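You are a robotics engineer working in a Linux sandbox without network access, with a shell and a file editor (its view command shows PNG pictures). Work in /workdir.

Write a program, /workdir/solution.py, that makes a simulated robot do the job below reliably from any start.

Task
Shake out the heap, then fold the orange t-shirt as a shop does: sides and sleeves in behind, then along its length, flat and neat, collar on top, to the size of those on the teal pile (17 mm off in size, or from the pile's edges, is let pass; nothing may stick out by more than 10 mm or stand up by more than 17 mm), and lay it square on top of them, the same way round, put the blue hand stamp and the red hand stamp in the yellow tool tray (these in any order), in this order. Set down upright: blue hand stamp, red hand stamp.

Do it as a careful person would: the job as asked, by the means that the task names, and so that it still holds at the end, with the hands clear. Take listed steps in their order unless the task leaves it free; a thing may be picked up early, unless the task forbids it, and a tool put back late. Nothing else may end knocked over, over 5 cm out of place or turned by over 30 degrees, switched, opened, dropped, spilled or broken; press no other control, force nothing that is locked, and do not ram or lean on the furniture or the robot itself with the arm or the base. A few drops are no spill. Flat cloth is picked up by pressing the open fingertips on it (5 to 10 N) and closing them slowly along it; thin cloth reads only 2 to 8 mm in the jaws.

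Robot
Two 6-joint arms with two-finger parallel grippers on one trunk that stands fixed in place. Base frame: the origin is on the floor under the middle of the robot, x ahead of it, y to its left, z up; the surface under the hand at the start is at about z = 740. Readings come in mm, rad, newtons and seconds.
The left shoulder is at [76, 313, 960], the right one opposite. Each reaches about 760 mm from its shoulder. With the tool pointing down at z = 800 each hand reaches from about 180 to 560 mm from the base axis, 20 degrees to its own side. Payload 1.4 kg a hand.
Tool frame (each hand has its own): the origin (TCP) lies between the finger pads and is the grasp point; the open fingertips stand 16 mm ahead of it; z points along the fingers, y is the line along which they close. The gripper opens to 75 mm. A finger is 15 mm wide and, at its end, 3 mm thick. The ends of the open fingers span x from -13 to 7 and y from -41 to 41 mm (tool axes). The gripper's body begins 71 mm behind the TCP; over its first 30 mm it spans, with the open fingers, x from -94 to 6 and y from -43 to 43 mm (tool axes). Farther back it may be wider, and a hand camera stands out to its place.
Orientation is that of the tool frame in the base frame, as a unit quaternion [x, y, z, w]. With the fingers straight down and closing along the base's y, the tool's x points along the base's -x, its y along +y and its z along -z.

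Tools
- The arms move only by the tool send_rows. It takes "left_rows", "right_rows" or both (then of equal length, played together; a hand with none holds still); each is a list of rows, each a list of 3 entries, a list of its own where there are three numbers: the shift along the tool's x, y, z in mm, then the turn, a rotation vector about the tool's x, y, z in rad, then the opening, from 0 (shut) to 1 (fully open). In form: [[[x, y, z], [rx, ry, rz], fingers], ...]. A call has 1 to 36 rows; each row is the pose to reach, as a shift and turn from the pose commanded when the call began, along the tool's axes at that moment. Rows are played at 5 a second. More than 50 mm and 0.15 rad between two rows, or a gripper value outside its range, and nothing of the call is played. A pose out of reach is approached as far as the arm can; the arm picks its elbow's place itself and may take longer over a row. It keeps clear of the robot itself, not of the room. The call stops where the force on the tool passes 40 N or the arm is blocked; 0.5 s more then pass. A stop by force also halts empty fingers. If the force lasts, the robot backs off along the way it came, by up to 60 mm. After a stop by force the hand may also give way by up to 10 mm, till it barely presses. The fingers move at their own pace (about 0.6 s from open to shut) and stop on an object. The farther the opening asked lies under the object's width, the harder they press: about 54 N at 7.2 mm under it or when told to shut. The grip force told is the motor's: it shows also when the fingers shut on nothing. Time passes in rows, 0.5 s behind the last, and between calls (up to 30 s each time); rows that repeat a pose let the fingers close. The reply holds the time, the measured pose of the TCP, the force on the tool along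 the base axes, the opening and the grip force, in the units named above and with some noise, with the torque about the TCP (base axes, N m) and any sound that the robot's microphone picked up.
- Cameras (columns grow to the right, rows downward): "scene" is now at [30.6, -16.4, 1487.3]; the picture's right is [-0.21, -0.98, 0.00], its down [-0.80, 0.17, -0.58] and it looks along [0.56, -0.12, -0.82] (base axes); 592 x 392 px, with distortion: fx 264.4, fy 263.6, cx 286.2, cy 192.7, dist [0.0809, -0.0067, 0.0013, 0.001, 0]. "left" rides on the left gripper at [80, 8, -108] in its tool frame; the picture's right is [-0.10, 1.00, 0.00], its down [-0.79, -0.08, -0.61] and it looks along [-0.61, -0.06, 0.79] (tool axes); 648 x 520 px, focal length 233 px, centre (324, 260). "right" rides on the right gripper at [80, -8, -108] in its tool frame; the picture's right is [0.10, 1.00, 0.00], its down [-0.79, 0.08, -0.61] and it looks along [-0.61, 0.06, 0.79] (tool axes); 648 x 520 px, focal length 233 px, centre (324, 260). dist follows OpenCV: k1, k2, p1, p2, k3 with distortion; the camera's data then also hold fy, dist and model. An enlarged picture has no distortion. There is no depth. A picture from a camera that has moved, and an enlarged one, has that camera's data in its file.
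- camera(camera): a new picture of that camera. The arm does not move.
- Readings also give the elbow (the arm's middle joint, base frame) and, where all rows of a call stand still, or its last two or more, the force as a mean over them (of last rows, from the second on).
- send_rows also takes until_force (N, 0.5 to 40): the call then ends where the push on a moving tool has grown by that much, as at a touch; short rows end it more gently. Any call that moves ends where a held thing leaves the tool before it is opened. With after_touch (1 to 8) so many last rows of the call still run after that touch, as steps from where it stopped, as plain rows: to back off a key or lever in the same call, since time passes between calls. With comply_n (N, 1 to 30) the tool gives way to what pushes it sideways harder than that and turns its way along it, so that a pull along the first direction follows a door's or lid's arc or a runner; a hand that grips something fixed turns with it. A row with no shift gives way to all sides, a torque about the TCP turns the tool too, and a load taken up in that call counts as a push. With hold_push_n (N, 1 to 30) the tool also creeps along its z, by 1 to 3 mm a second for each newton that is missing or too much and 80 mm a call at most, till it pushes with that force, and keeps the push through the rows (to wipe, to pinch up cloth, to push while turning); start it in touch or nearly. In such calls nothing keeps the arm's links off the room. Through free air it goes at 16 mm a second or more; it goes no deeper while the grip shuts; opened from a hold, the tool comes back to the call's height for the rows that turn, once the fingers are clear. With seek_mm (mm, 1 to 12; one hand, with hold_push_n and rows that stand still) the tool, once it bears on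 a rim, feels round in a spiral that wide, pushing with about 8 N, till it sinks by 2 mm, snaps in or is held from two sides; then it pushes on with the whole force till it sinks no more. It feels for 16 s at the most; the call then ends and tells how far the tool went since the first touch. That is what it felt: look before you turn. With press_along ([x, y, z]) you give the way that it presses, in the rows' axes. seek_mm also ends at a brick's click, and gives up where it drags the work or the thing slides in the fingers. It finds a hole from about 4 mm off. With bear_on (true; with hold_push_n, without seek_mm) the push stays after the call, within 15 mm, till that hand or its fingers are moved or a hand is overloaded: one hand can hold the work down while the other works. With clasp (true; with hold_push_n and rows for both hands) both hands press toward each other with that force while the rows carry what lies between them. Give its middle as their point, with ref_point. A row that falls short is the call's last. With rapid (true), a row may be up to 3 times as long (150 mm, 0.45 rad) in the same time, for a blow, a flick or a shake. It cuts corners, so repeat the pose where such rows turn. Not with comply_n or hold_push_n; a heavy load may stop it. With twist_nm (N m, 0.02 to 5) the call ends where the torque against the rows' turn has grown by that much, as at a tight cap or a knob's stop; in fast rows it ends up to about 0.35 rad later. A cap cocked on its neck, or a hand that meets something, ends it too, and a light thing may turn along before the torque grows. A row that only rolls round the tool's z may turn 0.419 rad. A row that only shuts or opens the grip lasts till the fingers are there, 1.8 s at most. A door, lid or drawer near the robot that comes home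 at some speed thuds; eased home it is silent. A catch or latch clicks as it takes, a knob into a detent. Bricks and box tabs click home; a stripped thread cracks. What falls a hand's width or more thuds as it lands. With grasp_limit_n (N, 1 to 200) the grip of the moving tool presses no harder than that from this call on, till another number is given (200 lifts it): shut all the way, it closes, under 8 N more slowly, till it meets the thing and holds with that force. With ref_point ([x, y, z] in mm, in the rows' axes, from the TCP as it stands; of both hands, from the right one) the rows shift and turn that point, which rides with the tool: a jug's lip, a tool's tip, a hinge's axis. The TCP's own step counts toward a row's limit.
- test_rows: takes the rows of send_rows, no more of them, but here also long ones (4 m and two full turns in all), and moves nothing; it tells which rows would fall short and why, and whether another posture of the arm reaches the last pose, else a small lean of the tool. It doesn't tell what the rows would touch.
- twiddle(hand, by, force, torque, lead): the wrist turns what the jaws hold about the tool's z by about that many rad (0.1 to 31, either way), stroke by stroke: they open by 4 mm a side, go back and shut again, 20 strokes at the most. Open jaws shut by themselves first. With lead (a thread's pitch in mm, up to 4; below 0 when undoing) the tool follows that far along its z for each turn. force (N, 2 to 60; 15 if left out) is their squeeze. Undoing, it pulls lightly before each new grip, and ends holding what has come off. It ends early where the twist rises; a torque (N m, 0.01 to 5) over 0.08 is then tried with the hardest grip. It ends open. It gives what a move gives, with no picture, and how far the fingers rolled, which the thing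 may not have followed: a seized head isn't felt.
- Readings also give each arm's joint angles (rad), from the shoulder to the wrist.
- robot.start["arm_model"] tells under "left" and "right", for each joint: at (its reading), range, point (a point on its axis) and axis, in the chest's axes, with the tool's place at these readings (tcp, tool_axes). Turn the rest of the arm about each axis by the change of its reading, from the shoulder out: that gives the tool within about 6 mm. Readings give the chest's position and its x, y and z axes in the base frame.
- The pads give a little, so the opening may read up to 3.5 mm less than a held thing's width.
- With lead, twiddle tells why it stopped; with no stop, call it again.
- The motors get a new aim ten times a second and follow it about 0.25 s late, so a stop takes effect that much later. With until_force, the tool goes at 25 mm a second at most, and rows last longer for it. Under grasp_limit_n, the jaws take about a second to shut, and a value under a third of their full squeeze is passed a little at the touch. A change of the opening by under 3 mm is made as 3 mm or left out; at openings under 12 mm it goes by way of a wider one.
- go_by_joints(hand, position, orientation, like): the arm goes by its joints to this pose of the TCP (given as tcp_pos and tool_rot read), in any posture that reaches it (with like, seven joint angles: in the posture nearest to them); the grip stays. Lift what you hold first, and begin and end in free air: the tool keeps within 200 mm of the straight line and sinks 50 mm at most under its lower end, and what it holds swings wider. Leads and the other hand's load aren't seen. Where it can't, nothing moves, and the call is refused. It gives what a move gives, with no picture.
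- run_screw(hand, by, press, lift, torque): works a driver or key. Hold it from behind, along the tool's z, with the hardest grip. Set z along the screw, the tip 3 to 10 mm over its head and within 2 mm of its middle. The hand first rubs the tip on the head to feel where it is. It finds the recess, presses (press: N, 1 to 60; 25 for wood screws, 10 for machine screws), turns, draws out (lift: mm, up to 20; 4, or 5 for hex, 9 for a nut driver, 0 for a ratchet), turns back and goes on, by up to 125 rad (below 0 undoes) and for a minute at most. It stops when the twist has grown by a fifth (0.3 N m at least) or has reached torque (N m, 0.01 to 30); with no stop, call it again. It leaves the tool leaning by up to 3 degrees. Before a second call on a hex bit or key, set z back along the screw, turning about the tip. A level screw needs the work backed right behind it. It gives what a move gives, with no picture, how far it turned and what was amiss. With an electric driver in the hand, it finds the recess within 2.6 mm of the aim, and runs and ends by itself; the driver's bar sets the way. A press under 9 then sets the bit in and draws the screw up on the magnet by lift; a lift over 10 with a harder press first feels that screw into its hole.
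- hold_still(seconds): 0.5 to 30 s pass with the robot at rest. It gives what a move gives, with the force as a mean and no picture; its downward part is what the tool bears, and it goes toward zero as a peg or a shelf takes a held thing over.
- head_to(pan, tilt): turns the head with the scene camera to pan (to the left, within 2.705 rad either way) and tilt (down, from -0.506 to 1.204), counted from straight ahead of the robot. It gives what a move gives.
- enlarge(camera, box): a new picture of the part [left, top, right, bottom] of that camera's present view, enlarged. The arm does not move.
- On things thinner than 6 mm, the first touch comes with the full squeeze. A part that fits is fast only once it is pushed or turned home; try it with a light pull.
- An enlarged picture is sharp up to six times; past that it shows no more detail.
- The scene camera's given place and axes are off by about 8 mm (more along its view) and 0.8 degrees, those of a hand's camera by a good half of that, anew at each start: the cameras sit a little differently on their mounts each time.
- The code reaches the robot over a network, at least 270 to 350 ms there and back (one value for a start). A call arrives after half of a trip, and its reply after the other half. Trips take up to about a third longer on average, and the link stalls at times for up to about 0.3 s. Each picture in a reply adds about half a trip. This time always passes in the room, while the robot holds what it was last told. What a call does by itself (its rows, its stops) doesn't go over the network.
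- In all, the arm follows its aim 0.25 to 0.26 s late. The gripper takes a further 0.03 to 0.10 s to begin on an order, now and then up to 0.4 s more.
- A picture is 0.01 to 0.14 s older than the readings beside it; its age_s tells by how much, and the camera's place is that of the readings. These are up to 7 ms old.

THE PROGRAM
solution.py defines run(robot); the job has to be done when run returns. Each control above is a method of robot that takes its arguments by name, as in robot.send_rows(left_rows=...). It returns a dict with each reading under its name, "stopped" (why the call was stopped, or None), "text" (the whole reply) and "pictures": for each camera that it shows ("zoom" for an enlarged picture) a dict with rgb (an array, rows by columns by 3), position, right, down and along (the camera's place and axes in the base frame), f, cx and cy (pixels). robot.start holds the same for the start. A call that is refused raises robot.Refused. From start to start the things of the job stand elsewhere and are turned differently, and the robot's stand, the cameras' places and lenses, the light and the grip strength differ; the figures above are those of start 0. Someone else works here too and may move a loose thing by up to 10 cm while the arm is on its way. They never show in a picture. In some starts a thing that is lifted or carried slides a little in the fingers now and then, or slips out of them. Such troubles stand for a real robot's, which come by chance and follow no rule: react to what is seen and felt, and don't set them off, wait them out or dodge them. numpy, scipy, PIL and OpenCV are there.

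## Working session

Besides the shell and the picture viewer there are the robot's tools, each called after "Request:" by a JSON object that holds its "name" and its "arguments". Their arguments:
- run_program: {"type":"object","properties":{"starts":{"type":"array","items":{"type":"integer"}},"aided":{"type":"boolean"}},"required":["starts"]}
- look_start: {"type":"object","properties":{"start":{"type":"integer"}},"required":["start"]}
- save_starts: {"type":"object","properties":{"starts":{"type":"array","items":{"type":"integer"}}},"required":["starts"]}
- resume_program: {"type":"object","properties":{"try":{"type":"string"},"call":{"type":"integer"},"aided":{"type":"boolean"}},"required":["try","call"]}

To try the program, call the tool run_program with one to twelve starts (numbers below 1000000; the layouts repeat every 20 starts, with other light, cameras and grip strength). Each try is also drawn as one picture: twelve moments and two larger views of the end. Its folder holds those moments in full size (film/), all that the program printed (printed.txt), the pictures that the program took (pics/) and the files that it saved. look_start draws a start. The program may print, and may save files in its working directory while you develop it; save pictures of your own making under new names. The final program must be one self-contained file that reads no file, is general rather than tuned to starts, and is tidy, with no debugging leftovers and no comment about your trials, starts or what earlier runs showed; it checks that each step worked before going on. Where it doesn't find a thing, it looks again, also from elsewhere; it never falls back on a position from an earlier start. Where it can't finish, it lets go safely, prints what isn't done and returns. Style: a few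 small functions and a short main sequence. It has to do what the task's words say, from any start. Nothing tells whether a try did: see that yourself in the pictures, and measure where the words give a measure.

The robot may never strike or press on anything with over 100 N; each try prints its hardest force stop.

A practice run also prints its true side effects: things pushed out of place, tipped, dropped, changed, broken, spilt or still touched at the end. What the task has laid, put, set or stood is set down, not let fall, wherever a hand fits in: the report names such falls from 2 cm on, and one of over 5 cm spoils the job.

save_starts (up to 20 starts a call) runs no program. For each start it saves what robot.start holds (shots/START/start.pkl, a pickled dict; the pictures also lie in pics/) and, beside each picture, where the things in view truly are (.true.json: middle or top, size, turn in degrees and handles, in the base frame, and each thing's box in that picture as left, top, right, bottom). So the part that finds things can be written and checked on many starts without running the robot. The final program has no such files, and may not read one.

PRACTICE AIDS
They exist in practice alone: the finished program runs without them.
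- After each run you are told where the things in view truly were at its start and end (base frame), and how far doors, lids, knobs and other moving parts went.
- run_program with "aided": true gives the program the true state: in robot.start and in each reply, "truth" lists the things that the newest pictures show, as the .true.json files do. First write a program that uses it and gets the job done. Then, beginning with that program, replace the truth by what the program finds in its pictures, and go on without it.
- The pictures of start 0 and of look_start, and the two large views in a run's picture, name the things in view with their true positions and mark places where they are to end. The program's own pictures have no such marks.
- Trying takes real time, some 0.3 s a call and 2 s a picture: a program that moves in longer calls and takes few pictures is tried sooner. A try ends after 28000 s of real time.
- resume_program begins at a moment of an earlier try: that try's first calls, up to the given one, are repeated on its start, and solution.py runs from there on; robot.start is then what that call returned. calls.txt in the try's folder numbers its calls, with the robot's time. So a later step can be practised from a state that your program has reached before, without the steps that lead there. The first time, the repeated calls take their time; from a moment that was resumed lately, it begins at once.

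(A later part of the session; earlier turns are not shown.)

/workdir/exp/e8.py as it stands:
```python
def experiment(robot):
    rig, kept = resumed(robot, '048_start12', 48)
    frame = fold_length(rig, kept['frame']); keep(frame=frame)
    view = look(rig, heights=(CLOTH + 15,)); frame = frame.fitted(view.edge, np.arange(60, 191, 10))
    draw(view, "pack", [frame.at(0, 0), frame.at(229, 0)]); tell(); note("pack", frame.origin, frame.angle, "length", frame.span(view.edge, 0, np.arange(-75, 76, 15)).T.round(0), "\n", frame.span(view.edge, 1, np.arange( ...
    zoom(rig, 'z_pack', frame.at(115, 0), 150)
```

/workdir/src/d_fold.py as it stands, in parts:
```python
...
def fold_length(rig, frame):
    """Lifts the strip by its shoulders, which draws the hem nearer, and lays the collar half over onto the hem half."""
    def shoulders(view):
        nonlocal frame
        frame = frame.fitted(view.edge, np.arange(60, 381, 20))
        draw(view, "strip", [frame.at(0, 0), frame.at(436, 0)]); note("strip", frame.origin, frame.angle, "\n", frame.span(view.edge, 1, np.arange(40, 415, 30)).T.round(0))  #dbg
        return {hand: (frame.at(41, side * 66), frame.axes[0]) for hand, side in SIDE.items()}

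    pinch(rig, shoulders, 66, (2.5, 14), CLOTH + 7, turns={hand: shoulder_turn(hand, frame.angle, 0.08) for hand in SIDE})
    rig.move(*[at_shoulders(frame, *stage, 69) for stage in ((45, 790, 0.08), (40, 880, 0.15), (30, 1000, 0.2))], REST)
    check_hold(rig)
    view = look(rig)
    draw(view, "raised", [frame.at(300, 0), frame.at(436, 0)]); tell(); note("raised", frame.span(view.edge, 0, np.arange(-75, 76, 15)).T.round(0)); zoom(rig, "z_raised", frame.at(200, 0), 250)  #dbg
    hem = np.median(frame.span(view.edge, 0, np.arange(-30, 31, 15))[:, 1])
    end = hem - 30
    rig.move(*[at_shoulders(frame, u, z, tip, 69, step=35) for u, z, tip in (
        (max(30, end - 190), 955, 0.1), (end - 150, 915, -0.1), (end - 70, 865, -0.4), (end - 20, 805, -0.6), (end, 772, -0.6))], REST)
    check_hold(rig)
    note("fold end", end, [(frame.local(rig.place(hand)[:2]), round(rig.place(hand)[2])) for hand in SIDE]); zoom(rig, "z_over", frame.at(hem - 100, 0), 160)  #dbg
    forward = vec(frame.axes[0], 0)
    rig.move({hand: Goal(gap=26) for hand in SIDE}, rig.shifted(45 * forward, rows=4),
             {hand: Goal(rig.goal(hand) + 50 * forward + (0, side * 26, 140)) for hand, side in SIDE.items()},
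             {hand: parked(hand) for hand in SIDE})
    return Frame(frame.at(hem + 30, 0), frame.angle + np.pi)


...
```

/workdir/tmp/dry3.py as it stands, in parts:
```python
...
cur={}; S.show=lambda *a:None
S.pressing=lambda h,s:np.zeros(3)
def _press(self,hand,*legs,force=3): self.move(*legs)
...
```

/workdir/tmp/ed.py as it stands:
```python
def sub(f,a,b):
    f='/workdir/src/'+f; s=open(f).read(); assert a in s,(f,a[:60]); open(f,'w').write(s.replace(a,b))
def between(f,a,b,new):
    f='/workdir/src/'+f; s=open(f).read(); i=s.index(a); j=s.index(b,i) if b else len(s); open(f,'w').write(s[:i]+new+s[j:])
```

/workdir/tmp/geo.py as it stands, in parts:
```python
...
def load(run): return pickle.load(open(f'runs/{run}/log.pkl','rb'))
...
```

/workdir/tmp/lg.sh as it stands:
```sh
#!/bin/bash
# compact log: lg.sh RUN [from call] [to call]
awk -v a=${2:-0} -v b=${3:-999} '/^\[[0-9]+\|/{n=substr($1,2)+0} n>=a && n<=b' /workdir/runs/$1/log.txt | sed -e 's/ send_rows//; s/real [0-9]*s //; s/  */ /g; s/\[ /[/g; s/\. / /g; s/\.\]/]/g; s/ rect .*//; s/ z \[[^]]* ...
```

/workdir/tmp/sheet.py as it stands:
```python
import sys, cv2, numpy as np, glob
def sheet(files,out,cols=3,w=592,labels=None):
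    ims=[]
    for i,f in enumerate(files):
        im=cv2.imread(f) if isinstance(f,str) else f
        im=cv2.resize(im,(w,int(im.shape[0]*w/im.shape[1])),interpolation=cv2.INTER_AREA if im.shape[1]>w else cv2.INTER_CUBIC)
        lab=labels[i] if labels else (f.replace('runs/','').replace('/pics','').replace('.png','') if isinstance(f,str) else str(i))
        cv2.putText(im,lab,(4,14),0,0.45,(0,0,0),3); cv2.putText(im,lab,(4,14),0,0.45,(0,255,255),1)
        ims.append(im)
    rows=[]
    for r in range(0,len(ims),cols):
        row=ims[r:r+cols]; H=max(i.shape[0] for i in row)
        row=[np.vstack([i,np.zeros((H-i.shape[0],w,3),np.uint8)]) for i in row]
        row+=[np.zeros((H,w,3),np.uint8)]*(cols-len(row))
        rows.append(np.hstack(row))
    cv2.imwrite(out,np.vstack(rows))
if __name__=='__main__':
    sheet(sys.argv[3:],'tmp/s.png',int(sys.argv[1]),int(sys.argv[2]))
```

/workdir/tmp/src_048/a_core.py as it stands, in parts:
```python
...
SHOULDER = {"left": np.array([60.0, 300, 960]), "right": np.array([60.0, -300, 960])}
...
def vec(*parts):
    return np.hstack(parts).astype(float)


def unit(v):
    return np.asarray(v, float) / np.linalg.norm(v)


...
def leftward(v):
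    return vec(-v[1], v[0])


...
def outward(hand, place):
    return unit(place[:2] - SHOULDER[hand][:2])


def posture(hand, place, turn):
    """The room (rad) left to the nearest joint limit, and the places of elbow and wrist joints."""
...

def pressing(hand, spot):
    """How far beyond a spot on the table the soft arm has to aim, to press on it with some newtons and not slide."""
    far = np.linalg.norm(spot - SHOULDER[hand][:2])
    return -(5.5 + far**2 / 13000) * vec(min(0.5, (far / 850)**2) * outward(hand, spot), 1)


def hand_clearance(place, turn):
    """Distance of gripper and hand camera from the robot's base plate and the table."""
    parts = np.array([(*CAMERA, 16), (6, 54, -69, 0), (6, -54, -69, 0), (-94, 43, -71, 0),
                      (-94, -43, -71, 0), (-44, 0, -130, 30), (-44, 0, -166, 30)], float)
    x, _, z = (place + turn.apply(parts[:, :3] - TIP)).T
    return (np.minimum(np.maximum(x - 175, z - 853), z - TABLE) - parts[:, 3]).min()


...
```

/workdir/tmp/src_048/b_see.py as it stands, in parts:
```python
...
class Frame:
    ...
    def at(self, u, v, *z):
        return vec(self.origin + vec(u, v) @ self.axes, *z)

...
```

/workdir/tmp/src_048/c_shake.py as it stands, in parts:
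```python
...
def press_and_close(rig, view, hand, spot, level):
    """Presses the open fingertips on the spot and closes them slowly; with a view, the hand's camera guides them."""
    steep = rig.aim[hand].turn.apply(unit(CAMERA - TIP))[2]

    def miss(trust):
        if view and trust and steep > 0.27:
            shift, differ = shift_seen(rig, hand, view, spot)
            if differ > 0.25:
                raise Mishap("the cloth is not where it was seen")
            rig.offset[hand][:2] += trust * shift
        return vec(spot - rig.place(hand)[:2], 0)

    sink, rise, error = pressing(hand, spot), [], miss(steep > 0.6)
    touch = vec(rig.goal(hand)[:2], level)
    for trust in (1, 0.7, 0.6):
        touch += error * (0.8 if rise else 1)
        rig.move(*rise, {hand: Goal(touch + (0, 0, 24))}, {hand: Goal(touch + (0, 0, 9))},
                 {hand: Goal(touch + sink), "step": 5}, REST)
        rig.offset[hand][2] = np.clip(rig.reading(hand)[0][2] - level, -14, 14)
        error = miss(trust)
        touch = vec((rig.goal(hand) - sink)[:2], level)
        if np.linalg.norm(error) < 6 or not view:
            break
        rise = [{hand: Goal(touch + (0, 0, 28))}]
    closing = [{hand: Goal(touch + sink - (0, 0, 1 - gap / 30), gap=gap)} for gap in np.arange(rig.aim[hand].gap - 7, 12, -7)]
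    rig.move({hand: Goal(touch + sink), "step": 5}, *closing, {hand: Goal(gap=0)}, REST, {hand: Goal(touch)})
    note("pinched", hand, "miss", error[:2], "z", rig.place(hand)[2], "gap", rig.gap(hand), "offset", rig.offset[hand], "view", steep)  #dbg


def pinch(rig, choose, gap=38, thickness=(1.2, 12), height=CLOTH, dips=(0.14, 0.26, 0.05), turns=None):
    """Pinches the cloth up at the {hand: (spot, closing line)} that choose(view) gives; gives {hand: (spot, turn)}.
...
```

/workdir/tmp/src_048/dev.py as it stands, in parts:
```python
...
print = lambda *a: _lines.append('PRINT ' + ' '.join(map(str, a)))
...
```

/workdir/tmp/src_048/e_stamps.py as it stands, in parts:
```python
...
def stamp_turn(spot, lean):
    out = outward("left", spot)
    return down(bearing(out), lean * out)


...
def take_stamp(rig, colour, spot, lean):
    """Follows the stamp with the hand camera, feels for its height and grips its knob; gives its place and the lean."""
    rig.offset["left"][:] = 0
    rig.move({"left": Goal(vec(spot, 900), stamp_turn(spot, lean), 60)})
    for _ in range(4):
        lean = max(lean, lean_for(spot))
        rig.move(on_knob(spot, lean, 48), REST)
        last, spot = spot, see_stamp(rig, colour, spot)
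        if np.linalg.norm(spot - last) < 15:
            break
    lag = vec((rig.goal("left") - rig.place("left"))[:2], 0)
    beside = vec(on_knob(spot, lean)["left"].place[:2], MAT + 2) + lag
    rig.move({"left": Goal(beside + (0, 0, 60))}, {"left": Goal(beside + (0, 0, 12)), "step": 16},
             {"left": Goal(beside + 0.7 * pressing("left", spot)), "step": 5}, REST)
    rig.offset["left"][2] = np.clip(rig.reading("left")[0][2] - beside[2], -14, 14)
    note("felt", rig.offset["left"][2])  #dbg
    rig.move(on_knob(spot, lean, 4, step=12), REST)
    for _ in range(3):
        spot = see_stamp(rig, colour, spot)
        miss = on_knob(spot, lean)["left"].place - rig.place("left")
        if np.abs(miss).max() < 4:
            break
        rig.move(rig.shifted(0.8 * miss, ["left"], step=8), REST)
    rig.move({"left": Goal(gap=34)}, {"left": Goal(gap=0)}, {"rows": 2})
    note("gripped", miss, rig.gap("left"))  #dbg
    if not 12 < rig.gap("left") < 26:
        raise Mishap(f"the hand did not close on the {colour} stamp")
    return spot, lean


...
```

```bash
cd /workdir; bash tmp/lg.sh 051_start12 0 112 700; R=runs/051_start12; python3 tmp/sheet.py 3 600 $R/*z_raised.png $R/*z_over.png $R/*z_pack.png
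```

```text
 | strip [221.6 -73.2] 0.14  | [[-91 -90 -90 -89 -90 -90 -91 -90 -91 -91 -90 -89 -87] | [91 92 91 89 88 88 87 87 91 91 91 92 90]] | truth [[623,0,751],[647,-94,747],[306,-26,772],[280,-30,750]] neck [224.0,-75.0,742.0] open 0.52 top 774.00
[2|49] t=193.9 ["left hand out of reach,approached as far as the arm can: row 21 (row 21: the arm would meet the robot's body; short by 32.0 mm and 0.0 rad)"] | l goal [253 -2 772] err [-1.7 -2.3 36.1] F [-0.8 0.2 1 ] gap 65.8 | r goal [271 -133 772] err [1.2 1.2 5 ] F [0.2 -1.3 2.2] gap 65.6 |PRINT Mishap in pinch: a move was cut short (out of reach)
[3|50] t=199.2  | l goal [310 540 965] err [-2.4 0.7 0.3] F [-1.5 -2.5 -1.5] gap 74.8 | r goal [305 -400 965] err [0.6 2.8 -4.5] F [-1 -0.2 -1.7] gap 74.6 | strip [221.6 -73.1] 0.14  | [[-91 -90 -92 -90 -90 -90 -91 -90 -91 -91 -90 -89 -87] | [91 91 92 89 88 88 87 87 91 90 91 92 90]] | truth [[623,0,751],[647,-94,747],[306,-26,772],[280,-30,750]] neck [224.0,-75.0,742.0] open 0.52 top 774.00
[5|51] t=205.2  | l goal [253 -2 772] err [0.3 -1.5 0.2] F [0.1 1.3 -0.2] gap 65.8 | r goal [271 -133 772] err [0.8 0.2 -1.5] F [0.3 -0.7 1.5] gap 65.6
[6|52] t=207.7  | l goal [251 2 731] err [2 -4.8 13.3] F [-1.3 7.5 20 ] gap 65.6
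[7|53] t=209.4 ['stopped in row 4 (left hand): the force on the tool passed its limit at 40 N (the readings are from after the stop); the commanded pose is now the measured one'] | l goal [253 -1 746] err [1 -7.8 1.2] F [0.4 -1.6 1 ] gap 42.2 |PRINT Mishap in pinch: a move was cut short (stopped in row 4 (left hand): the force on the tool passed its limit at 40 N (the readings are from after the stop); the commanded pose is now the measured one)
[8|54] t=215.1  | l goal [310 540 965] err [0.8 -1.5 3.7] F [-2 -1.9 -1.9] gap 74.8 | r goal [305 -400 965] err [1.9 1.9 -3.1] F [-0.9 1 -1.3] gap 74.6 | strip [217.7 -77.2] 0.16  | [[-92 -91 -92 -89 -89 -88 -88 -90 -91 -92 -92 -92 -92] | [90 88 90 90 89 89 90 90 92 91 91 91 87]] | truth [[621,2,752],[644,-95,747],[300,-29,771],[275,-34,750]] neck [220.0,-81.0,742.0] open 0.52 top 774.00
[10|55] t=220.7 ["left hand out of reach,approached as far as the arm can: row 20 (row 20: the arm would meet the robot's body; short by 8.0 mm and 0.0 rad)"] | l goal [248 -6 772] err [-0.3 -2.8 43.2] F [0.2 -0.5 1.5] gap 65.8 | r goal [269 -136 772] err [3.1 2.9 34.8] F [0.5 -0.3 1.7] gap 65.6 |PRINT Mishap in pinch: a move was cut short (out of reach)
[11|56] t=226.0  | l goal [310 540 965] err [-4 0.8 0.9] F [-1.3 -2.2 -1.4] gap 74.8 | r goal [305 -400 965] err [-1.2 0.5 -4.1] F [-1.2 0.5 -0.9] gap 74.6 |Traceback (most recent call last): | File "solution.py",line 1076,in run | try: _run(_Logged(robot)) | ~~~~^^^^^^^^^^^^^^^^ | File "solution.py",line 1013,in experiment | frame = fold_length(rig,kept['frame']); keep(frame=frame) | File "solution.py",line 817,in fold_length | pinch(rig,shoulders,66,(2.5,14),CLOTH + 7,turns={hand: shoulder_turn(hand,frame.angle,0.08) for hand in SIDE}) | ~~~~~^^^^^^^^^^^^^^^^^^^^^^^^^^^^^^^^^^^^^^^^^^^^^^^^^^^^^^^^^^^^^^^^^^^^^^^^^^^^^^^^^^^^^^^^^^^^^^^^^^^^^^^^^^^^^^^^^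 | File "solution.py",line 580,in pi[ WARN:0@0.010] global loadsave.cpp:275 findDecoder imread_('runs/051_start12/*z_raised.png'): can't open/read file: check file path/integrity
Traceback (most recent call last):
  File "/workdir/tmp/sheet.py", line 18, in <module>
    sheet(sys.argv[3:],'tmp/s.png',int(sys.argv[1]),int(sys.argv[2]))
    ~~~~~^^^^^^^^^^^^^^^^^^^^^^^^^^^^^^^^^^^^^^^^^^^^^^^^^^^^^^^^^^^^
  File "/workdir/tmp/sheet.py", line 6, in sheet
    im=cv2.resize(im,(w,int(im.shape[0]*w/im.shape[1])),interpolation=cv2.INTER_AREA if im.shape[1]>w else cv2.INTER_CUBIC)
                            ^^^^^^^^
AttributeError: 'NoneType' object has no attribute 'shape'
```

View /workdir/tmp/s.png

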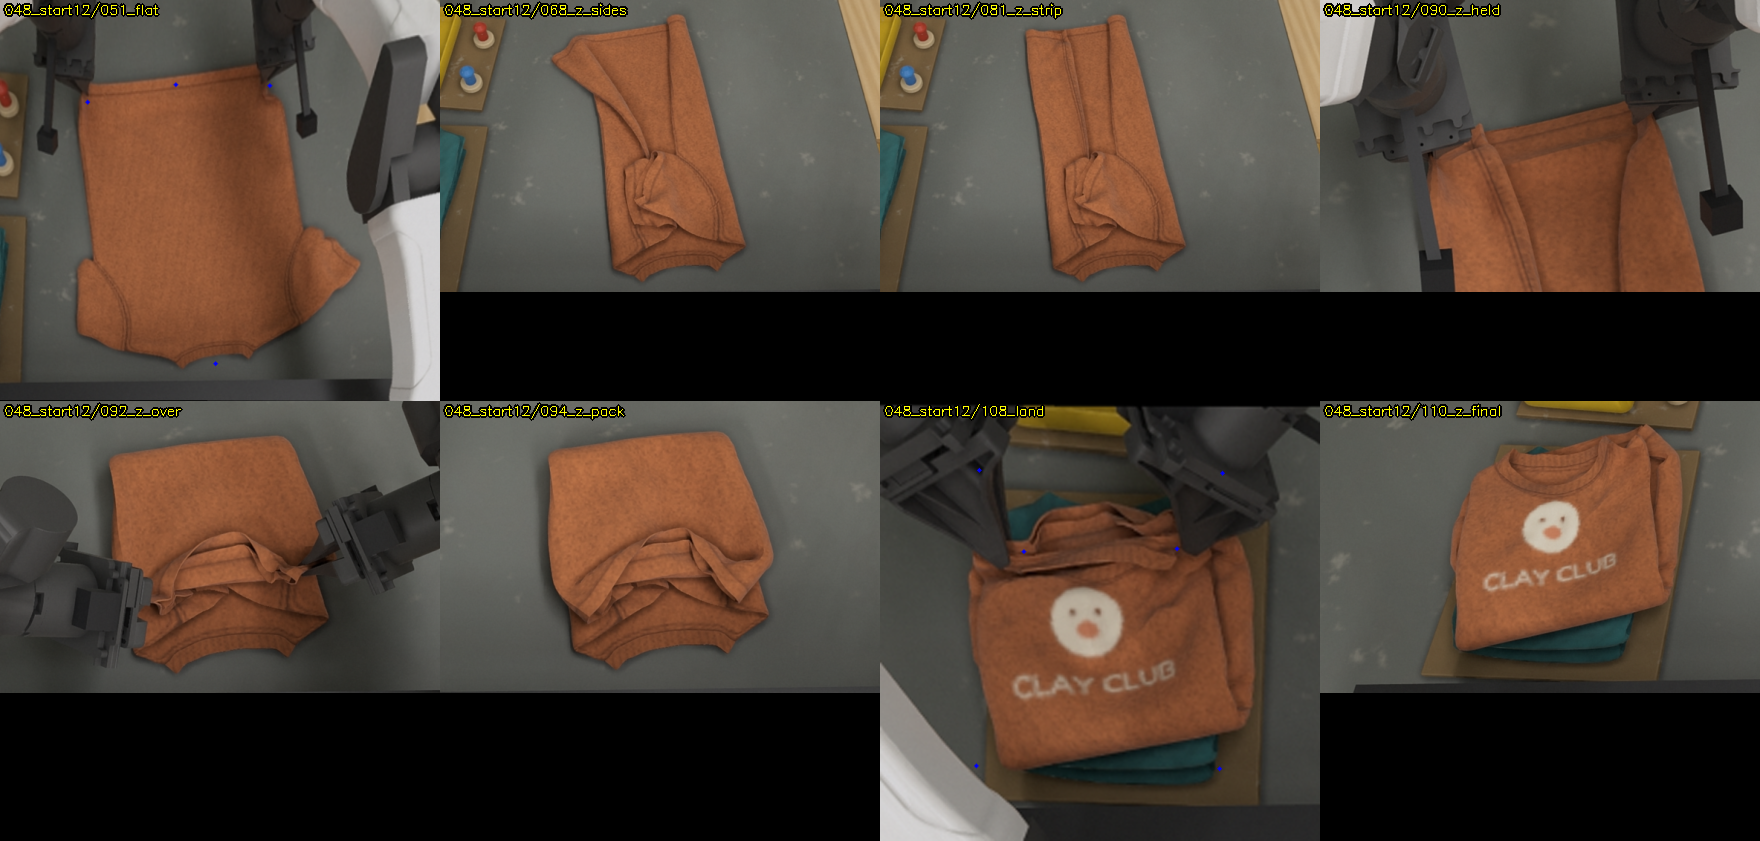

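```bash
cd /workdir && cat > tmp/press.py <<'E'
import re,glob,numpy as np
rows=[]
for f in sorted(glob.glob('runs/04[0-8]_*/log.txt'))+glob.glob('runs/05*/log.txt'):
    L=open(f).read().split('\n'); last={}
    for l in L:
        m=re.match(r'\s+([lr]) goal \[([^\]]*)\] z \[([^\]]*)\] err \[([^\]]*)\] F \[([^\]]*)\] gap ([\d.]+)',l)
        if m:
            h=m[1]; g,z,e,F=[np.array(m[i].split(),float) for i in (2,3,4,5)]; gap=float(m[6])
            if g[2]<745 and gap>30 and e[2]>5: last[h]=(np.linalg.norm(g[:2]+e[:2]-(60,300 if h=='l' else -300)),e[2],F[2],np.linalg.norm(F[:2]),gap,-z[2])
        m=re.match(r'\s+pinched (\w)\w+ .* gap ([\d.]+)',l)
        if m and m[1] in last: rows.append((*last.pop(m[1]),float(m[2]),int(f[5:8])))
R=np.array(rows); np.set_printoptions(precision=1,suppress=True,linewidth=200)
for run in ((40,46),(47,47),(48,51)):
  print(run)
  for a,b in ((150,250),(250,300),(300,350),(350,400),(400,450),(450,520),(520,580),(580,700)):
    k=R[(R[:,0]>=a)&(R[:,0]<b)&(R[:,7]>=run[0])&(R[:,7]<=run[1])]
    if len(k): print(a,b,len(k),'err',np.percentile(k[:,1],[10,50,90]),'Fz',np.percentile(k[:,2],[0,10,50,90,100]),'miss',(k[:,6]<1.2).sum(),k[k[:,6]<1.2][:,2])
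print(R[R[:,4]>55])
E
python3 tmp/press.py; grep -l "passed its limit" runs/04*/log.txt
```

```text
(40, 46)
150 250 4 err [6.5 7.5 8.7] Fz [4.3 4.6 5.9 6.9 7.1] miss 0 []
250 300 4 err [6.1 8.6 9.8] Fz [1.9 3.3 6.8 8.7 9.5] miss 0 []
580 700 8 err [29.2 34.8 35.9] Fz [ 3.8  5.   7.   8.9 11.3] miss 2 [7.2 5.5]
(47, 47)
150 250 6 err [5.6 6.8 7.5] Fz [4.1 4.5 5.3 5.5 5.5] miss 0 []
250 300 3 err [6.6 6.9 7.3] Fz [4.  4.3 5.3 6.7 7.1] miss 0 []
300 350 7 err [ 6.7  8.3 13.2] Fz [ 4.4  4.5  5.2  9.9 10. ] miss 0 []
350 400 5 err [10.5 11.  15.9] Fz [ 2.8  3.1  5.  14.4 20.1] miss 1 [20.1]
400 450 3 err [11.8 11.9 12.8] Fz [3.9 4.1 4.8 5.  5. ] miss 0 []
450 520 8 err [13.8 15.8 17.4] Fz [4.7 5.2 6.8 9.3 9.8] miss 0 []
520 580 7 err [16.7 19.8 25.6] Fz [ 4.6  5.8  8.8  9.8 10.3] miss 0 []
580 700 23 err [22.4 23.9 25.1] Fz [3.6 4.6 6.  7.7 9.4] miss 8 [4.7 4.6 6.  6.9 6.8 7.3 6.5 7.4]
(48, 51)
150 250 8 err [ 6.8  9.7 10.8] Fz [ 3.2  5.6  7.2  9.  10. ] miss 0 []
250 300 3 err [ 9.  11.5 12.9] Fz [ 4.1  4.7  7.  25.7 30.4] miss 0 []
300 350 7 err [10.9 12.3 13.1] Fz [4.9 5.1 7.3 8.4 9.2] miss 0 []
350 400 3 err [14.1 14.7 16.3] Fz [ 7.6  7.8  8.5 14.7 16.2] miss 0 []
400 450 9 err [17.5 18.7 21.4] Fz [6.1 6.3 8.  9.  9.1] miss 0 []
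450 520 20 err [20.8 23.4 25.3] Fz [ 7.1  8.3  8.9  9.8 10.7] miss 0 []
520 580 7 err [27.9 29.2 32.1] Fz [ 7.7  8.6  9.9 10.6 10.9] miss 0 []
580 700 21 err [34.5 36.3 43. ] Fz [ 5.2  5.7  8.3 13.  14.5] miss 5 [7.4 6.5 6.4 5.2 9.9]
[[382.6  18.9  20.1   6.7  69.9   0.9   0.   47. ]
 [366.2  14.   16.2   7.2  69.7   0.9   7.   48. ]
 [273.4  13.2  30.4   9.3  69.7   0.9   7.5  48. ]]
runs/045_start12/log.txt
```

```bash
cd /workdir && cat > tmp/comp.py <<'E'
import re,glob,numpy as np,pickle,sys
sys.path.insert(0,'/workdir'); import solution as S
from scipy.spatial.transform import Rotation as Rot
from scipy.optimize import nnls
def jac(hand,place,turn):
    elbow,knuckle,wrist=S.posture(hand,place,turn)[1]
    out=S.vec(S.outward(hand,wrist),0); side=S.vec(S.leftward(out),0); root=S.SHOULDER[hand]+20*out
    ax=[(S.vec(0,0,1),S.SHOULDER[hand]),(side,root),(side,elbow),(side,knuckle),(S.unit(wrist-knuckle),wrist),(turn.apply([0,0,1]),wrist)]
    return np.array([np.cross(a,place-p) for a,p in ax])/1000
D=[]
for f in sorted(glob.glob('runs/04[0-8]_*/log.txt'))+glob.glob('runs/05*/log.txt'):
    try: log=pickle.load(open(f[:-3]+'pkl','rb'))
    except Exception: continue
    for l in open(f).read().split('\n'):
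        m=re.match(r'\[(\d+)[|\]]',l)
        if m: n=int(m[1]); push='push' in l or 'stopped' in l
        m=re.match(r'\s+([lr]) goal \[([^\]]*)\] z \[([^\]]*)\] err \[([^\]]*)\] F \[([^\]]*)\] gap ([\d.]+)',l)
        if m and not push:
            h={'l':'left','r':'right'}[m[1]]; g,z,e,F=[np.array(m[i].split(),float) for i in (2,3,4,5)]; gap=float(m[6])
            if g[2]<745 and gap>30 and e[2]>5:
                o=log[n][1]; t=Rot.from_quat(o[h+'_tool_rot']); p=o[h+'_tcp_pos']+t.apply(S.TIP)
                D.append((h,p,t,e,F,gap,jac(h,p,t)))
    del log
pickle.dump(D,open('tmp/comp.pkl','wb'))
A=np.vstack([(J*(J@F)[:,None]).T for h,p,t,e,F,gap,J in D]); b=np.hstack([d[3] for d in D])
c,_=nnls(A,b); np.set_printoptions(precision=2,suppress=True,linewidth=200); print(len(D),'compliance mrad/Nm',c,'rms',np.std(A@c-b))
for h,p,t,e,F,gap,J in D:
    if gap>55: print(h,p,e,F,'pred',(J*(J@F)[:,None]).T@c,'aim for 8N',(J*(J@[0,0,8])[:,None]).T@c)
for h,p,t,e,F,gap,J in D[::9]:
    print(h,p.round(0),e,F,'pred',(J*(J@F)[:,None]).T@c,'8N',(J*(J@[0,0,8])[:,None]).T@c,'old',-S.pressing(h,p[:2]))
E
python3 tmp/comp.py
```

```text
243 compliance mrad/Nm [ 2.82 10.2   0.   24.54 64.14  0.  ] rms 5.7533760463177
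left [245.16 -35.37 757.69] [ 2.7 -4.5 18.9] [-1.3  6.6 20.1] pred [  7.96 -12.96  23.37] aim for 8N [ 5.01 -9.49 12.74]
left [245.45 -12.26 748.17] [ 0.9 -5.8 14. ] [-3.2  6.5 16.2] pred [ 4.19 -7.08 13.87] aim for 8N [ 5.23 -9.36 11.64]
right [ 261.55 -135.35  751.96] [ 1.5  3.1 13.2] [-3.3 -8.7 30.4] pred [14.77  8.32 15.5 ] aim for 8N [6.95 4.53 6.13]
left [239.17  -8.06 743.8 ] [ 2.  -4.8 13.3] [-1.3  7.5 20. ] pred [ 7.21 -9.56 17.98] aim for 8N [ 5.29 -8.78 10.83]
right [ 230. -300.  745.] [-1.2  0.9  8.7] [-0.6 -1.6  5.8] pred [-2.95  0.57  4.07] 8N [-3.87  1.1   5.51] old [ 0.31 -0.    7.72]
right [ 220. -306.  740.] [-1.4 -0.5  6.4] [-0.7 -1.1  6.5] pred [-3.72  0.99  4.65] 8N [-3.95  1.24  5.51] old [ 0.27 -0.01  7.48]
right [ 341. -275.  740.] [5.4 1.3 9.2] [ 0.  -1.1  9.5] pred [ 3.07 -0.23  6.99] 8N [2.68 0.12 5.9 ] old [ 1.27  0.11 11.61]
right [654. -79. 755.] [25.8 12.4 35.1] [1.8 0.  6.7] pred [15.97  4.64 32.9 ] 8N [15.74  5.33 35.05] old [17.05  6.34 36.37]
left [ 431. -193.  745.] [ 12.1 -12.5  24.5] [ 1.3 -1.3  6.4] pred [  9.89 -12.39  28.92] 8N [  9.58 -12.45  31.68] old [ 10.47 -13.9   34.8 ]
left [ 431. -238.  756.] [ 8.2 -5.3 35.7] [-2.   3.2  9.5] pred [  7.72 -10.54  35.21] 8N [  9.35 -13.33  36.11] old [ 10.9  -15.8   38.39]
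left [509.  44. 744.] [ 5.9 -1.8 17.1] [ 3.  -0.9  6.4] pred [12.11 -5.77 19.37] 8N [ 7.56 -3.91 20.13] old [ 8.38 -4.77 26.07]
right [ 362. -281.  740.] [3.9 1.  5.8] [ 0.6 -0.7  3.9] pred [ 2.64 -0.17  3.56] 8N [2.92 0.09 6.87] old [ 1.59  0.1  12.54]
right [ 527. -208.  742.] [ 4.4 -0.4 15.3] [ 4.4 -0.2  9.1] pred [15.93  2.78 22.93] 8N [ 6.12  1.42 17.23] old [ 7.07  1.39 22.95]
right [ 225. -320.  747.] [-4.5 -0.   7.3] [-1.3 -0.8  4.1] pred [-3.42  1.15  3.47] 8N [-3.88  1.45  5.83] old [ 0.29 -0.03  7.61]
left [ 429. -211.  741.] [  5.7 -12.3  20.1] [ 1.6 -1.3  3.2] pred [ 6.55 -7.75 17.33] 8N [  9.73 -13.07  33.15] old [ 10.55 -14.63  36.08]
right [ 455. -264.  743.] [ 3.   1.6 11. ] [-0.7  0.2  2.8] pred [0.19 0.13 3.76] 8N [ 4.66  0.27 11.87] old [ 3.82  0.35 17.6 ]
left [287. 169. 744.] [5.2 1.8 7.4] [0.5 1.5 7.1] pred [0.22 0.55 5.23] 8N [0.25 0.09 5.85] old [ 0.89 -0.51 10.78]
right [ 346. -290.  741.] [ 2.5 -0.   6.9] [-0.6 -0.4  5.2] pred [ 0.44 -0.14  3.8 ] 8N [2.62 0.01 6.15] old [ 1.34  0.05 11.82]
left [556.  48. 744.] [10.9 -8.6 28.8] [-2.   2.8  9.2] pred [ 8.09 -1.59 23.02] 8N [11.5  -4.76 23.96] old [11.2  -5.69 29.32]
left [ 429. -216.  746.] [ 17.9 -22.7  37.7] [ 1.3 -1.   5.7] pred [  9.08 -11.34  27.91] 8N [  9.93 -13.45  34.54] old [ 10.59 -14.81  36.41]
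left [270. 119. 744.] [ 3.5 -1.  11.5] [1.7 0.3 7. ] pred [ 3.32 -1.39  5.52] 8N [ 0.85 -0.27  6.12] old [ 0.93 -0.8  11.44]
left [ 427. -227.  759.] [ 15.2 -20.1  36.5] [ 1.  -1.9  7.2] pred [ 10.15 -14.82  35.81] 8N [  9.35 -13.07  35.04] old [ 10.62 -15.28  37.22]
right [286.  89. 747.] [ 4.1  6.9 21.9] [-0.7 -1.  10.7] pred [ 4.57  8.49 19.02] 8N [ 4.4   7.98 15.25] old [ 2.96  5.09 21.05]
left [ 415. -212.  756.] [ 18.1 -25.6  45.8] [-0.2  0.7 10.2] pred [ 11.16 -15.2   40.46] 8N [  9.09 -12.8   32.79] old [ 10.07 -14.52  35.34]
left [ 462. -218.  755.] [ 18.8 -23.7  38.6] [ 1.1 -1.1  5.2] pred [  8.53 -10.29  28.14] 8N [ 10.71 -13.39  38.19] old [ 11.81 -15.22  38.53]
right [ 226. -318.  747.] [-5.5 -0.6  9.8] [ 0.  -2.4  7.2] pred [-2.17  0.32  4.84] 8N [-3.9   1.43  5.86] old [ 0.29 -0.03  7.63]
left [491.  44. 744.] [ 4.8 -7.1 24.3] [ 2.3 -1.4 10.7] pred [14.86 -8.14 28.  ] 8N [ 7.35 -3.93 18.84] old [ 7.42 -4.42 24.82]
left [ 413. -199.  740.] [  7.5 -11.2  30.4] [-1.7  2.9 11.4] pred [  9.98 -12.93  37.51] 8N [  9.34 -12.73  30.95] old [  9.87 -13.96  34.19]
right [ 571. -249.  743.] [10.1  4.9 23.4] [0.  0.6 7.1] pred [ 7.34  1.   17.68] 8N [ 8.2   0.55 19.87] old [ 9.37  0.94 25.79]
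left [ 412. -195.  759.] [  6.9 -11.5  36.1] [-1.1  2.2 12.7] pred [ 12.1  -15.7   44.67] 8N [  8.93 -12.18  31.02] old [  9.82 -13.81  33.9 ]
left [256. 106. 741.] [ 3.1 -0.6  8.4] [0.6 1.3 4.1] pred [0.39 0.31 2.97] 8N [ 1.13 -0.51  5.79] old [ 0.85 -0.84 11.35]
```

```bash
cd /workdir && cat > /tmp/p.py <<'E'
import sys; sys.path.insert(0,'/workdir/tmp')
from ed import *
between('a_core.py','def pressing','def hand_clearance','''def pressing(hand, place, turn, force=8.0):
    """How far beyond a place the soft joints have to aim, to press down on it with that force and not slide."""
    elbow, knuckle, wrist = posture(hand, place, turn)[1]
    side = vec(leftward(outward(hand, wrist)), 0)
    joints = ((0.003, SHOULDER[hand], (0, 0, 1)), (0.011, SHOULDER[hand], side), (0.024, knuckle, side), (0.064, wrist, unit(wrist - knuckle)))
    swings = [(give / 1000, np.cross(axis, place - pivot)) for give, pivot, axis in joints]
    return -force * sum(give * swing[2] * swing for give, swing in swings) - (0, 0, 2)


''')
sub('c_shake.py','sink, rise, error = pressing(hand, spot), [], miss(steep > 0.6)','sink, rise, error = pressing(hand, vec(spot, level), rig.aim[hand].turn), [], miss(steep > 0.6)')
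sub('e_stamps.py','0.7 * pressing("left", spot)','pressing("left", beside, stamp_turn(spot, lean), 5)')
sub('d_fold.py','frame.at(41, side * 66)','frame.at(48, side * 66)')
sub('d_fold.py','pinch(rig, shoulders, 66, (2.5, 14)','pinch(rig, shoulders, 75, (2.5, 14)')
sub('d_fold.py','((45, 790, 0.08), (40, 880, 0.15), (30, 1000, 0.2))','((54, 790, 0.08), (50, 880, 0.15), (30, 1000, 0.2))')
E
python3 /tmp/p.py; python3 build.py exp/e8.py; sed -i 's/S.pressing=lambda h,s:np.zeros(3)/S.pressing=lambda *a:np.zeros(3)/' tmp/dry3.py; python3 tmp/dry4.py; cat > /tmp/q.py <<'E'
import sys,pickle; sys.path.insert(0,'/workdir'); import numpy as np, solution as S
D=pickle.load(open('/workdir/tmp/comp.pkl','rb'))
def old(hand,spot):
    far = np.linalg.norm(spot - S.SHOULDER[hand][:2]); return -(5.5 + far**2 / 13000) * S.vec(min(0.5, (far / 850)**2) * S.outward(hand, spot), 1)
for h,p,t,e,F,gap,J in D[::12]+[d for d in D if d[5]>55]: print(h,p.round(0),S.pressing(h,p,t),old(h,p[:2]))
E
python3 /tmp/q.py
```

```text
=== start 0
31.1 [518.6 -28.5]
=== start 4
31.3 [516.3 -87.5]
=== start 5
31.3 [518.6 -28.5]
right [ 230. -300.  745.] [ 3.2 -0.8 -8.1] [-0.3  0.  -7.7]
left [ 444. -207.  746.] [-10.4  13.5 -40. ] [-11.   14.6 -36.6]
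left [288. 182. 745.] [-0.7  0.  -9. ] [ -0.9   0.4 -10.6]
left [ 431. -193.  745.] [-10.2  13.3 -38. ] [-10.5  13.9 -34.8]
left [ 421. -223.  756.] [ -9.5  13.5 -39.9] [-10.4  15.  -36.6]
right [ 232. -308.  745.] [ 3.1 -1.1 -7.6] [-0.3  0.  -7.8]
right [ 527. -208.  742.] [ -7.2  -1.7 -22.2] [ -7.1  -1.4 -23. ]
right [ 232. -307.  746.] [ 3.2 -1.1 -7.7] [-0.3  0.  -7.8]
right [232.  47. 745.] [ -2.2  -5.  -15.5] [ -1.6  -3.2 -17. ]
left [287. 169. 744.] [-1.   0.2 -9.1] [ -0.9   0.5 -10.8]
left [ 434. -206.  743.] [-10.6  13.9 -39.8] [-10.7  14.5 -36. ]
right [ 377. -224.  741.] [ -4.5  -0.8 -11.6] [ -2.   -0.5 -13.7]
left [270. 119. 744.] [-1.6  0.6 -9.4] [ -0.9   0.8 -11.4]
left [491.  55. 744.] [ -7.7   3.9 -23.6] [ -7.2   4.1 -24.4]
left [545.  96. 744.] [-10.2   3.9 -26.4] [ -9.4   4.  -26.8]
left [ 462. -218.  755.] [-11.4  14.2 -44.9] [-11.8  15.2 -38.5]
right [ 519. -177.  742.] [ -7.1  -1.7 -22.2] [ -6.9  -1.9 -22.9]
left [550.  57. 747.] [-11.9   4.7 -28.6] [-10.6   5.2 -28.5]
right [ 571. -249.  743.] [ -9.3  -0.6 -25.2] [ -9.4  -0.9 -25.8]
right [ 479. -236.  741.] [ -6.   -0.8 -18.1] [ -4.7  -0.7 -19.3]
left [601.  68. 755.] [-14.    6.5 -34.6] [-14.2   6.1 -32.2]
left [245. -35. 758.] [ -5.3  10.1 -16.9] [ -1.6   3.  -16.8]
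left [245. -12. 748.] [ -5.6  10.  -15.6] [ -1.5   2.5 -15.6]
right [ 262. -135.  752.] [-7.5 -4.8 -9.3] [ -0.8  -0.6 -10.7]
left [239.  -8. 744.] [ -5.7   9.4 -14.7] [ -1.3   2.3 -15.3]
```

Request:
{"name": "resume_program", "arguments": {"try": "048_start12", "call": 80, "aided": true}}

```text
start 12: the program ran to its end; ended at 213 s after 8 calls; force stops 0; side effects: te shirt is still touched; picture: runs/052_start12/film.png
truly, at the start (base frame, mm): orange t-shirt middle [334.0, -258.0, 772.0], its own corners (two of the hem, then the upper outer ends) [[330.0, -179.0, 741.0], [339.0, -251.0, 741.0], [236.0, -307.0, 741.0], [411.0, -203.0, 741.0]], the middle of its top edge [312.0, -342.0, 745.0], 21% lying open; blue hand stamp middle [522.0, 244.0, 771.0], turned -96.0 degrees; tray top [583.0, 351.0, 753.0], turned -96.0 degrees; red hand stamp middle [611.0, 234.0, 771.0], turned -96.0 degrees; folded teal t-shirt middle [323.0, 328.0, 780.0], turned -91.0 degrees; folded teal t-shirt middle [318.0, 334.0, 759.0], turned -94.0 degrees; shirt pile ware board middle [321.0, 331.0, 744.0], turned -93.0 degrees; yellow tool tray middle [583.0, 351.0, 764.0], turned -96.0 degrees; class ware board middle [580.0, 318.0, 744.0], turned -96.0 degrees
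truly, at the end (base frame, mm): orange t-shirt middle [285.0, -84.0, 870.0], its own corners (two of the hem, then the upper outer ends) [[405.0, -59.0, 752.0], [424.0, -153.0, 747.0], [296.0, -61.0, 952.0], [256.0, -3.0, 938.0]], the middle of its top edge [217.0, -80.0, 987.0], 26% lying open; blue hand stamp middle [522.0, 244.0, 771.0], turned -96.0 degrees; tray top [583.0, 351.0, 753.0], turned -96.0 degrees; red hand stamp middle [611.0, 234.0, 771.0], turned -96.0 degrees; folded teal t-shirt middle [323.0, 328.0, 780.0], turned -91.0 degrees; folded teal t-shirt middle [318.0, 334.0, 759.0], turned -94.0 degrees; shirt pile ware board middle [321.0, 331.0, 744.0], turned -93.0 degrees
```

```bash
cd /workdir; bash tmp/lg.sh 052_start12 0 112 600; R=runs/052_start12; python3 tmp/sheet.py 3 600 $R/*z_raised.png $R/*z_over.png $R/*z_pack.png
```

```text
 | strip [221.6 -73.2] 0.14  | [[-91 -90 -90 -89 -90 -90 -91 -90 -91 -91 -90 -89 -87] | [91 92 91 89 88 88 87 87 91 91 91 92 90]] | truth [[623,0,751],[647,-94,747],[306,-26,772],[280,-30,750]] neck [224.0,-75.0,742.0] open 0.52 top 774.00
[2|49] t=193.9  | l goal [260 -1 772] err [-0.8 -3.3 4.8] F [-0.8 0.1 1.2] gap 74.8 | r goal [278 -132 772] err [1.1 1.4 4.4] F [0.2 -0.9 1.3] gap 74.6
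[3|50] t=196.6  | l goal [254 11 731] err [1.5 -8.6 12.6] F [-0.8 4 14.7] gap 74.6
[4|51] t=202.2  | l goal [261 2 746] err [4.4 -5.5 1.5] F [1.2 -1.2 0.5] gap 4.6 | pinched left miss [3.9 -3.7] z 747.75 gap 4.60 offset [-14.1 -5 -2.3] view 0.47
[5|52] t=204.6  | r goal [271 -137 737] err [5.7 5.3 12.5] F [-0.6 -3.7 19.1] gap 74.6
[6|53] t=209.6  | r goal [278 -133 746] err [4.7 5.5 2 ] F [-1.3 0.2 0.9] gap 5.5 | pinched right miss [1.5 -0.6] z 748.26 gap 5.50 offset [-10.5 -7.5 3.4] view 0.47
[7|54] t=212.0  | l goal [242 -1 1000] err [-2.4 -2.1 -4.9] F [0.9 0.5 -2.3] gap 4.6 | r goal [261 -137 1000] err [2.4 0.3 -6.2] F [0.1 0.5 -1.5] gap 5.5 | truth [[405,-59,752],[424,-153,747],[296,-60,953],[255,-2,939]] neck [217.0,-80.0,987.0] open 0.26 top 1024.00 |Traceback (most recent call last): | File "solution.py",line 1079,in run | try: _run(_Logged(robot)) | ~~~~^^^^^^^^^^^^^^^^ | File "solution.py",line 1016,in experiment | frame = fold_length(rig,kept['frame']); keep(frame=frame) | File "solution.py",line 824,in fold_length | draw(view,"raised",[frame.at(300,0),frame.at(436,0)]); t[ WARN:0@0.017] global loadsave.cpp:275 findDecoder imread_('runs/052_start12/*z_raised.png'): can't open/read file: check file path/integrity
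Traceback (most recent call last):
  File "/workdir/tmp/sheet.py", line 18, in <module>
    sheet(sys.argv[3:],'tmp/s.png',int(sys.argv[1]),int(sys.argv[2]))
    ~~~~~^^^^^^^^^^^^^^^^^^^^^^^^^^^^^^^^^^^^^^^^^^^^^^^^^^^^^^^^^^^^
  File "/workdir/tmp/sheet.py", line 6, in sheet
    im=cv2.resize(im,(w,int(im.shape[0]*w/im.shape[1])),interpolation=cv2.INTER_AREA if im.shape[1]>w else cv2.INTER_CUBIC)
                            ^^^^^^^^
AttributeError: 'NoneType' object has no attribute 'shape'
```

```bash
cd /workdir && ls runs/052_start12 runs/052_start12/pics runs/052_start12/film; R=runs/052_start12; python3 tmp/sheet.py 2 800 $R/*raised.png $(ls $R/pics/*zoom*.png | tail -1) $(ls $R/film/* | tail -2)
```

```text
runs/052_start12:
001_pinch.png
001_strip.png
008_raised.png
calls.txt
film
film.png
log.pkl
log.txt
pics
printed.txt
rig.pkl
solution.py

runs/052_start12/film:
00_182s.png
01_182s.png
02_194s.png
03_194s.png
04_194s.png
05_194s.png
06_205s.png
07_205s.png
08_205s.png
09_205s.png
10_213s.png
11_213s.png

runs/052_start12/pics:
105_zoom.json
105_zoom.png
114_zoom.json
114_zoom.png
```

View /workdir/tmp/s.png

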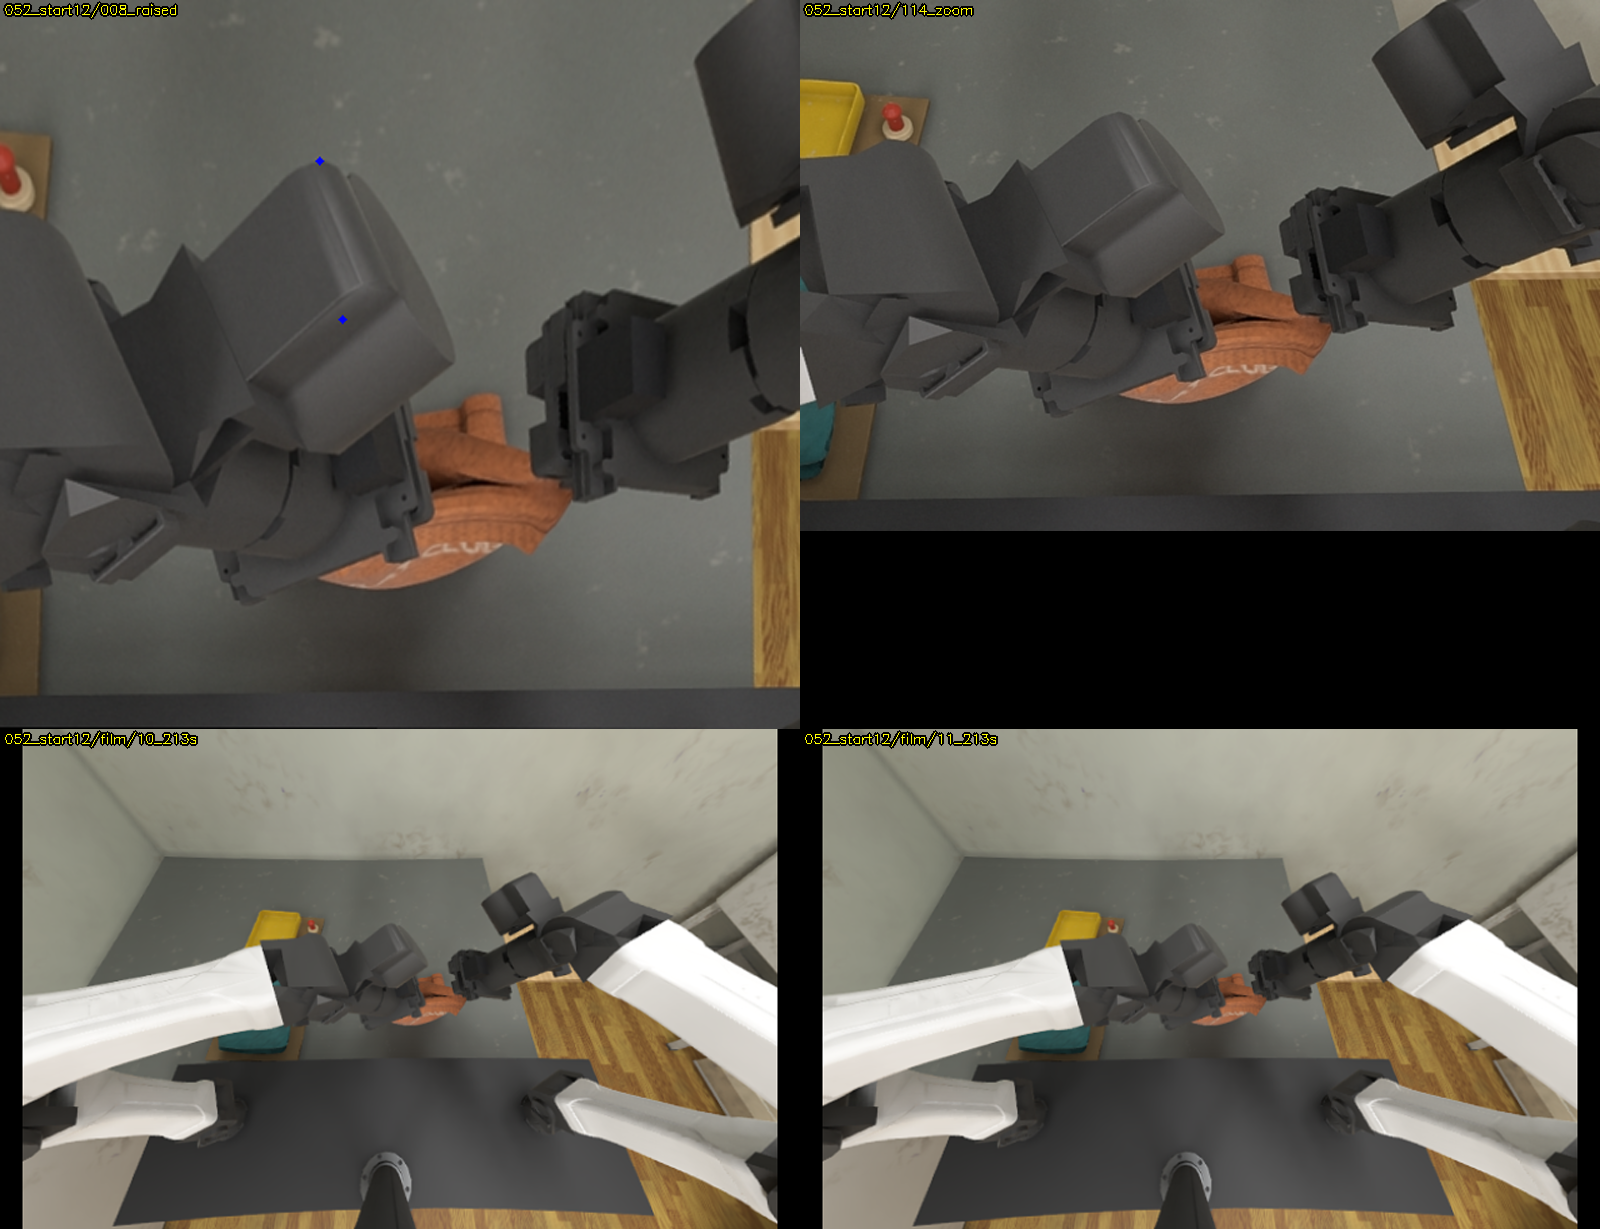

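```bash
cd /workdir && for r in 040_start* 041_start12 042* 043* 045_start12 046_start12 047_start19 048_start9; do for d in runs/$r; do [ -d $d ] && echo "$d: $(grep -o 'top [0-9]*' $d/log.txt | tr -d 'top ' | tr '\n' ' ') | $(ls $d | grep -E 'pack|final|over|strip' | tr '\n' ' ')"; done; done 2>/dev/null | cut -c1-260
```

```text
runs/040_start0: 851 806 1188 769 790 766 775 775 777 786 842 840 840 830  | 105_strip.png 116_packzoom.png 119_pack.png 141_final.png 141_finalzoom.png 
runs/040_start1: 851 802 1182 774 780 778 776 760  | 
runs/040_start12: 851  | 
runs/040_start13: 851  | 
runs/040_start18: 851  | 
runs/040_start2: 851 800 1200 770 784 773 782 781  | 091_strip.png 
runs/040_start4: 851  | 
runs/040_start9: 851  | 
runs/041_start12: 851 772 782 760 761 764 780  | 094_strip.png 
runs/042_start12: 760 766 768  | 018_z_strip.png 020_strip.png 
runs/043_start15:  | 
runs/043_start18:  | 
runs/043_start32:  | 
runs/043_start35:  | 
runs/043_start38:  | 
runs/043_start39:  | 
runs/043_start49:  | 
runs/043_start52:  | 
runs/043_start55:  | 
runs/043_start58:  | 
runs/043_start59:  | 
runs/043_start9:  | 
runs/045_start12: 760 768 773  | 018_z_strip.png 020_strip.png 
runs/046_start12: 760 765 766 786  | 016_z_strip.png 018_strip.png 025_z_pack.png 028_pack.png 
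runs/047_start19: 851 774 772 771 772 771 764 773 773 788 787  | 078_z_strip.png 080_strip.png 089_z_over.png 091_z_pack.png 094_pack.png 
runs/048_start9: 851 779 774 773 789 789 782 777 776 761 782 780 782 782 781  | 136_z_strip.png 138_strip.png 
```

```bash
cd /workdir && python3 tmp/sheet.py 4 450 runs/046_start12/016_z_strip.png runs/046_start12/025_z_pack.png runs/047_start19/078_z_strip.png runs/047_start19/091_z_pack.png runs/048_start9/136_z_strip.png runs/040_start0/116_packzoom.png runs/040_start0/141_finalzoom.png runs/042_start12/018_z_strip.png; grep -A3 "def carried" runs/046_start12/solution.py | head; grep -E "VARIANT" runs/047_start19/log.txt
```

```text
    def carried(hand, share, z, swivel):
        side, start = SIDE[hand], frame.local(spots[hand][0])
        u, v = start + (vec(86, middle + side * 63) - start) * share
        facing = bearing(outward(hand, frame.at(u, v)))
      VARIANT B 19
```

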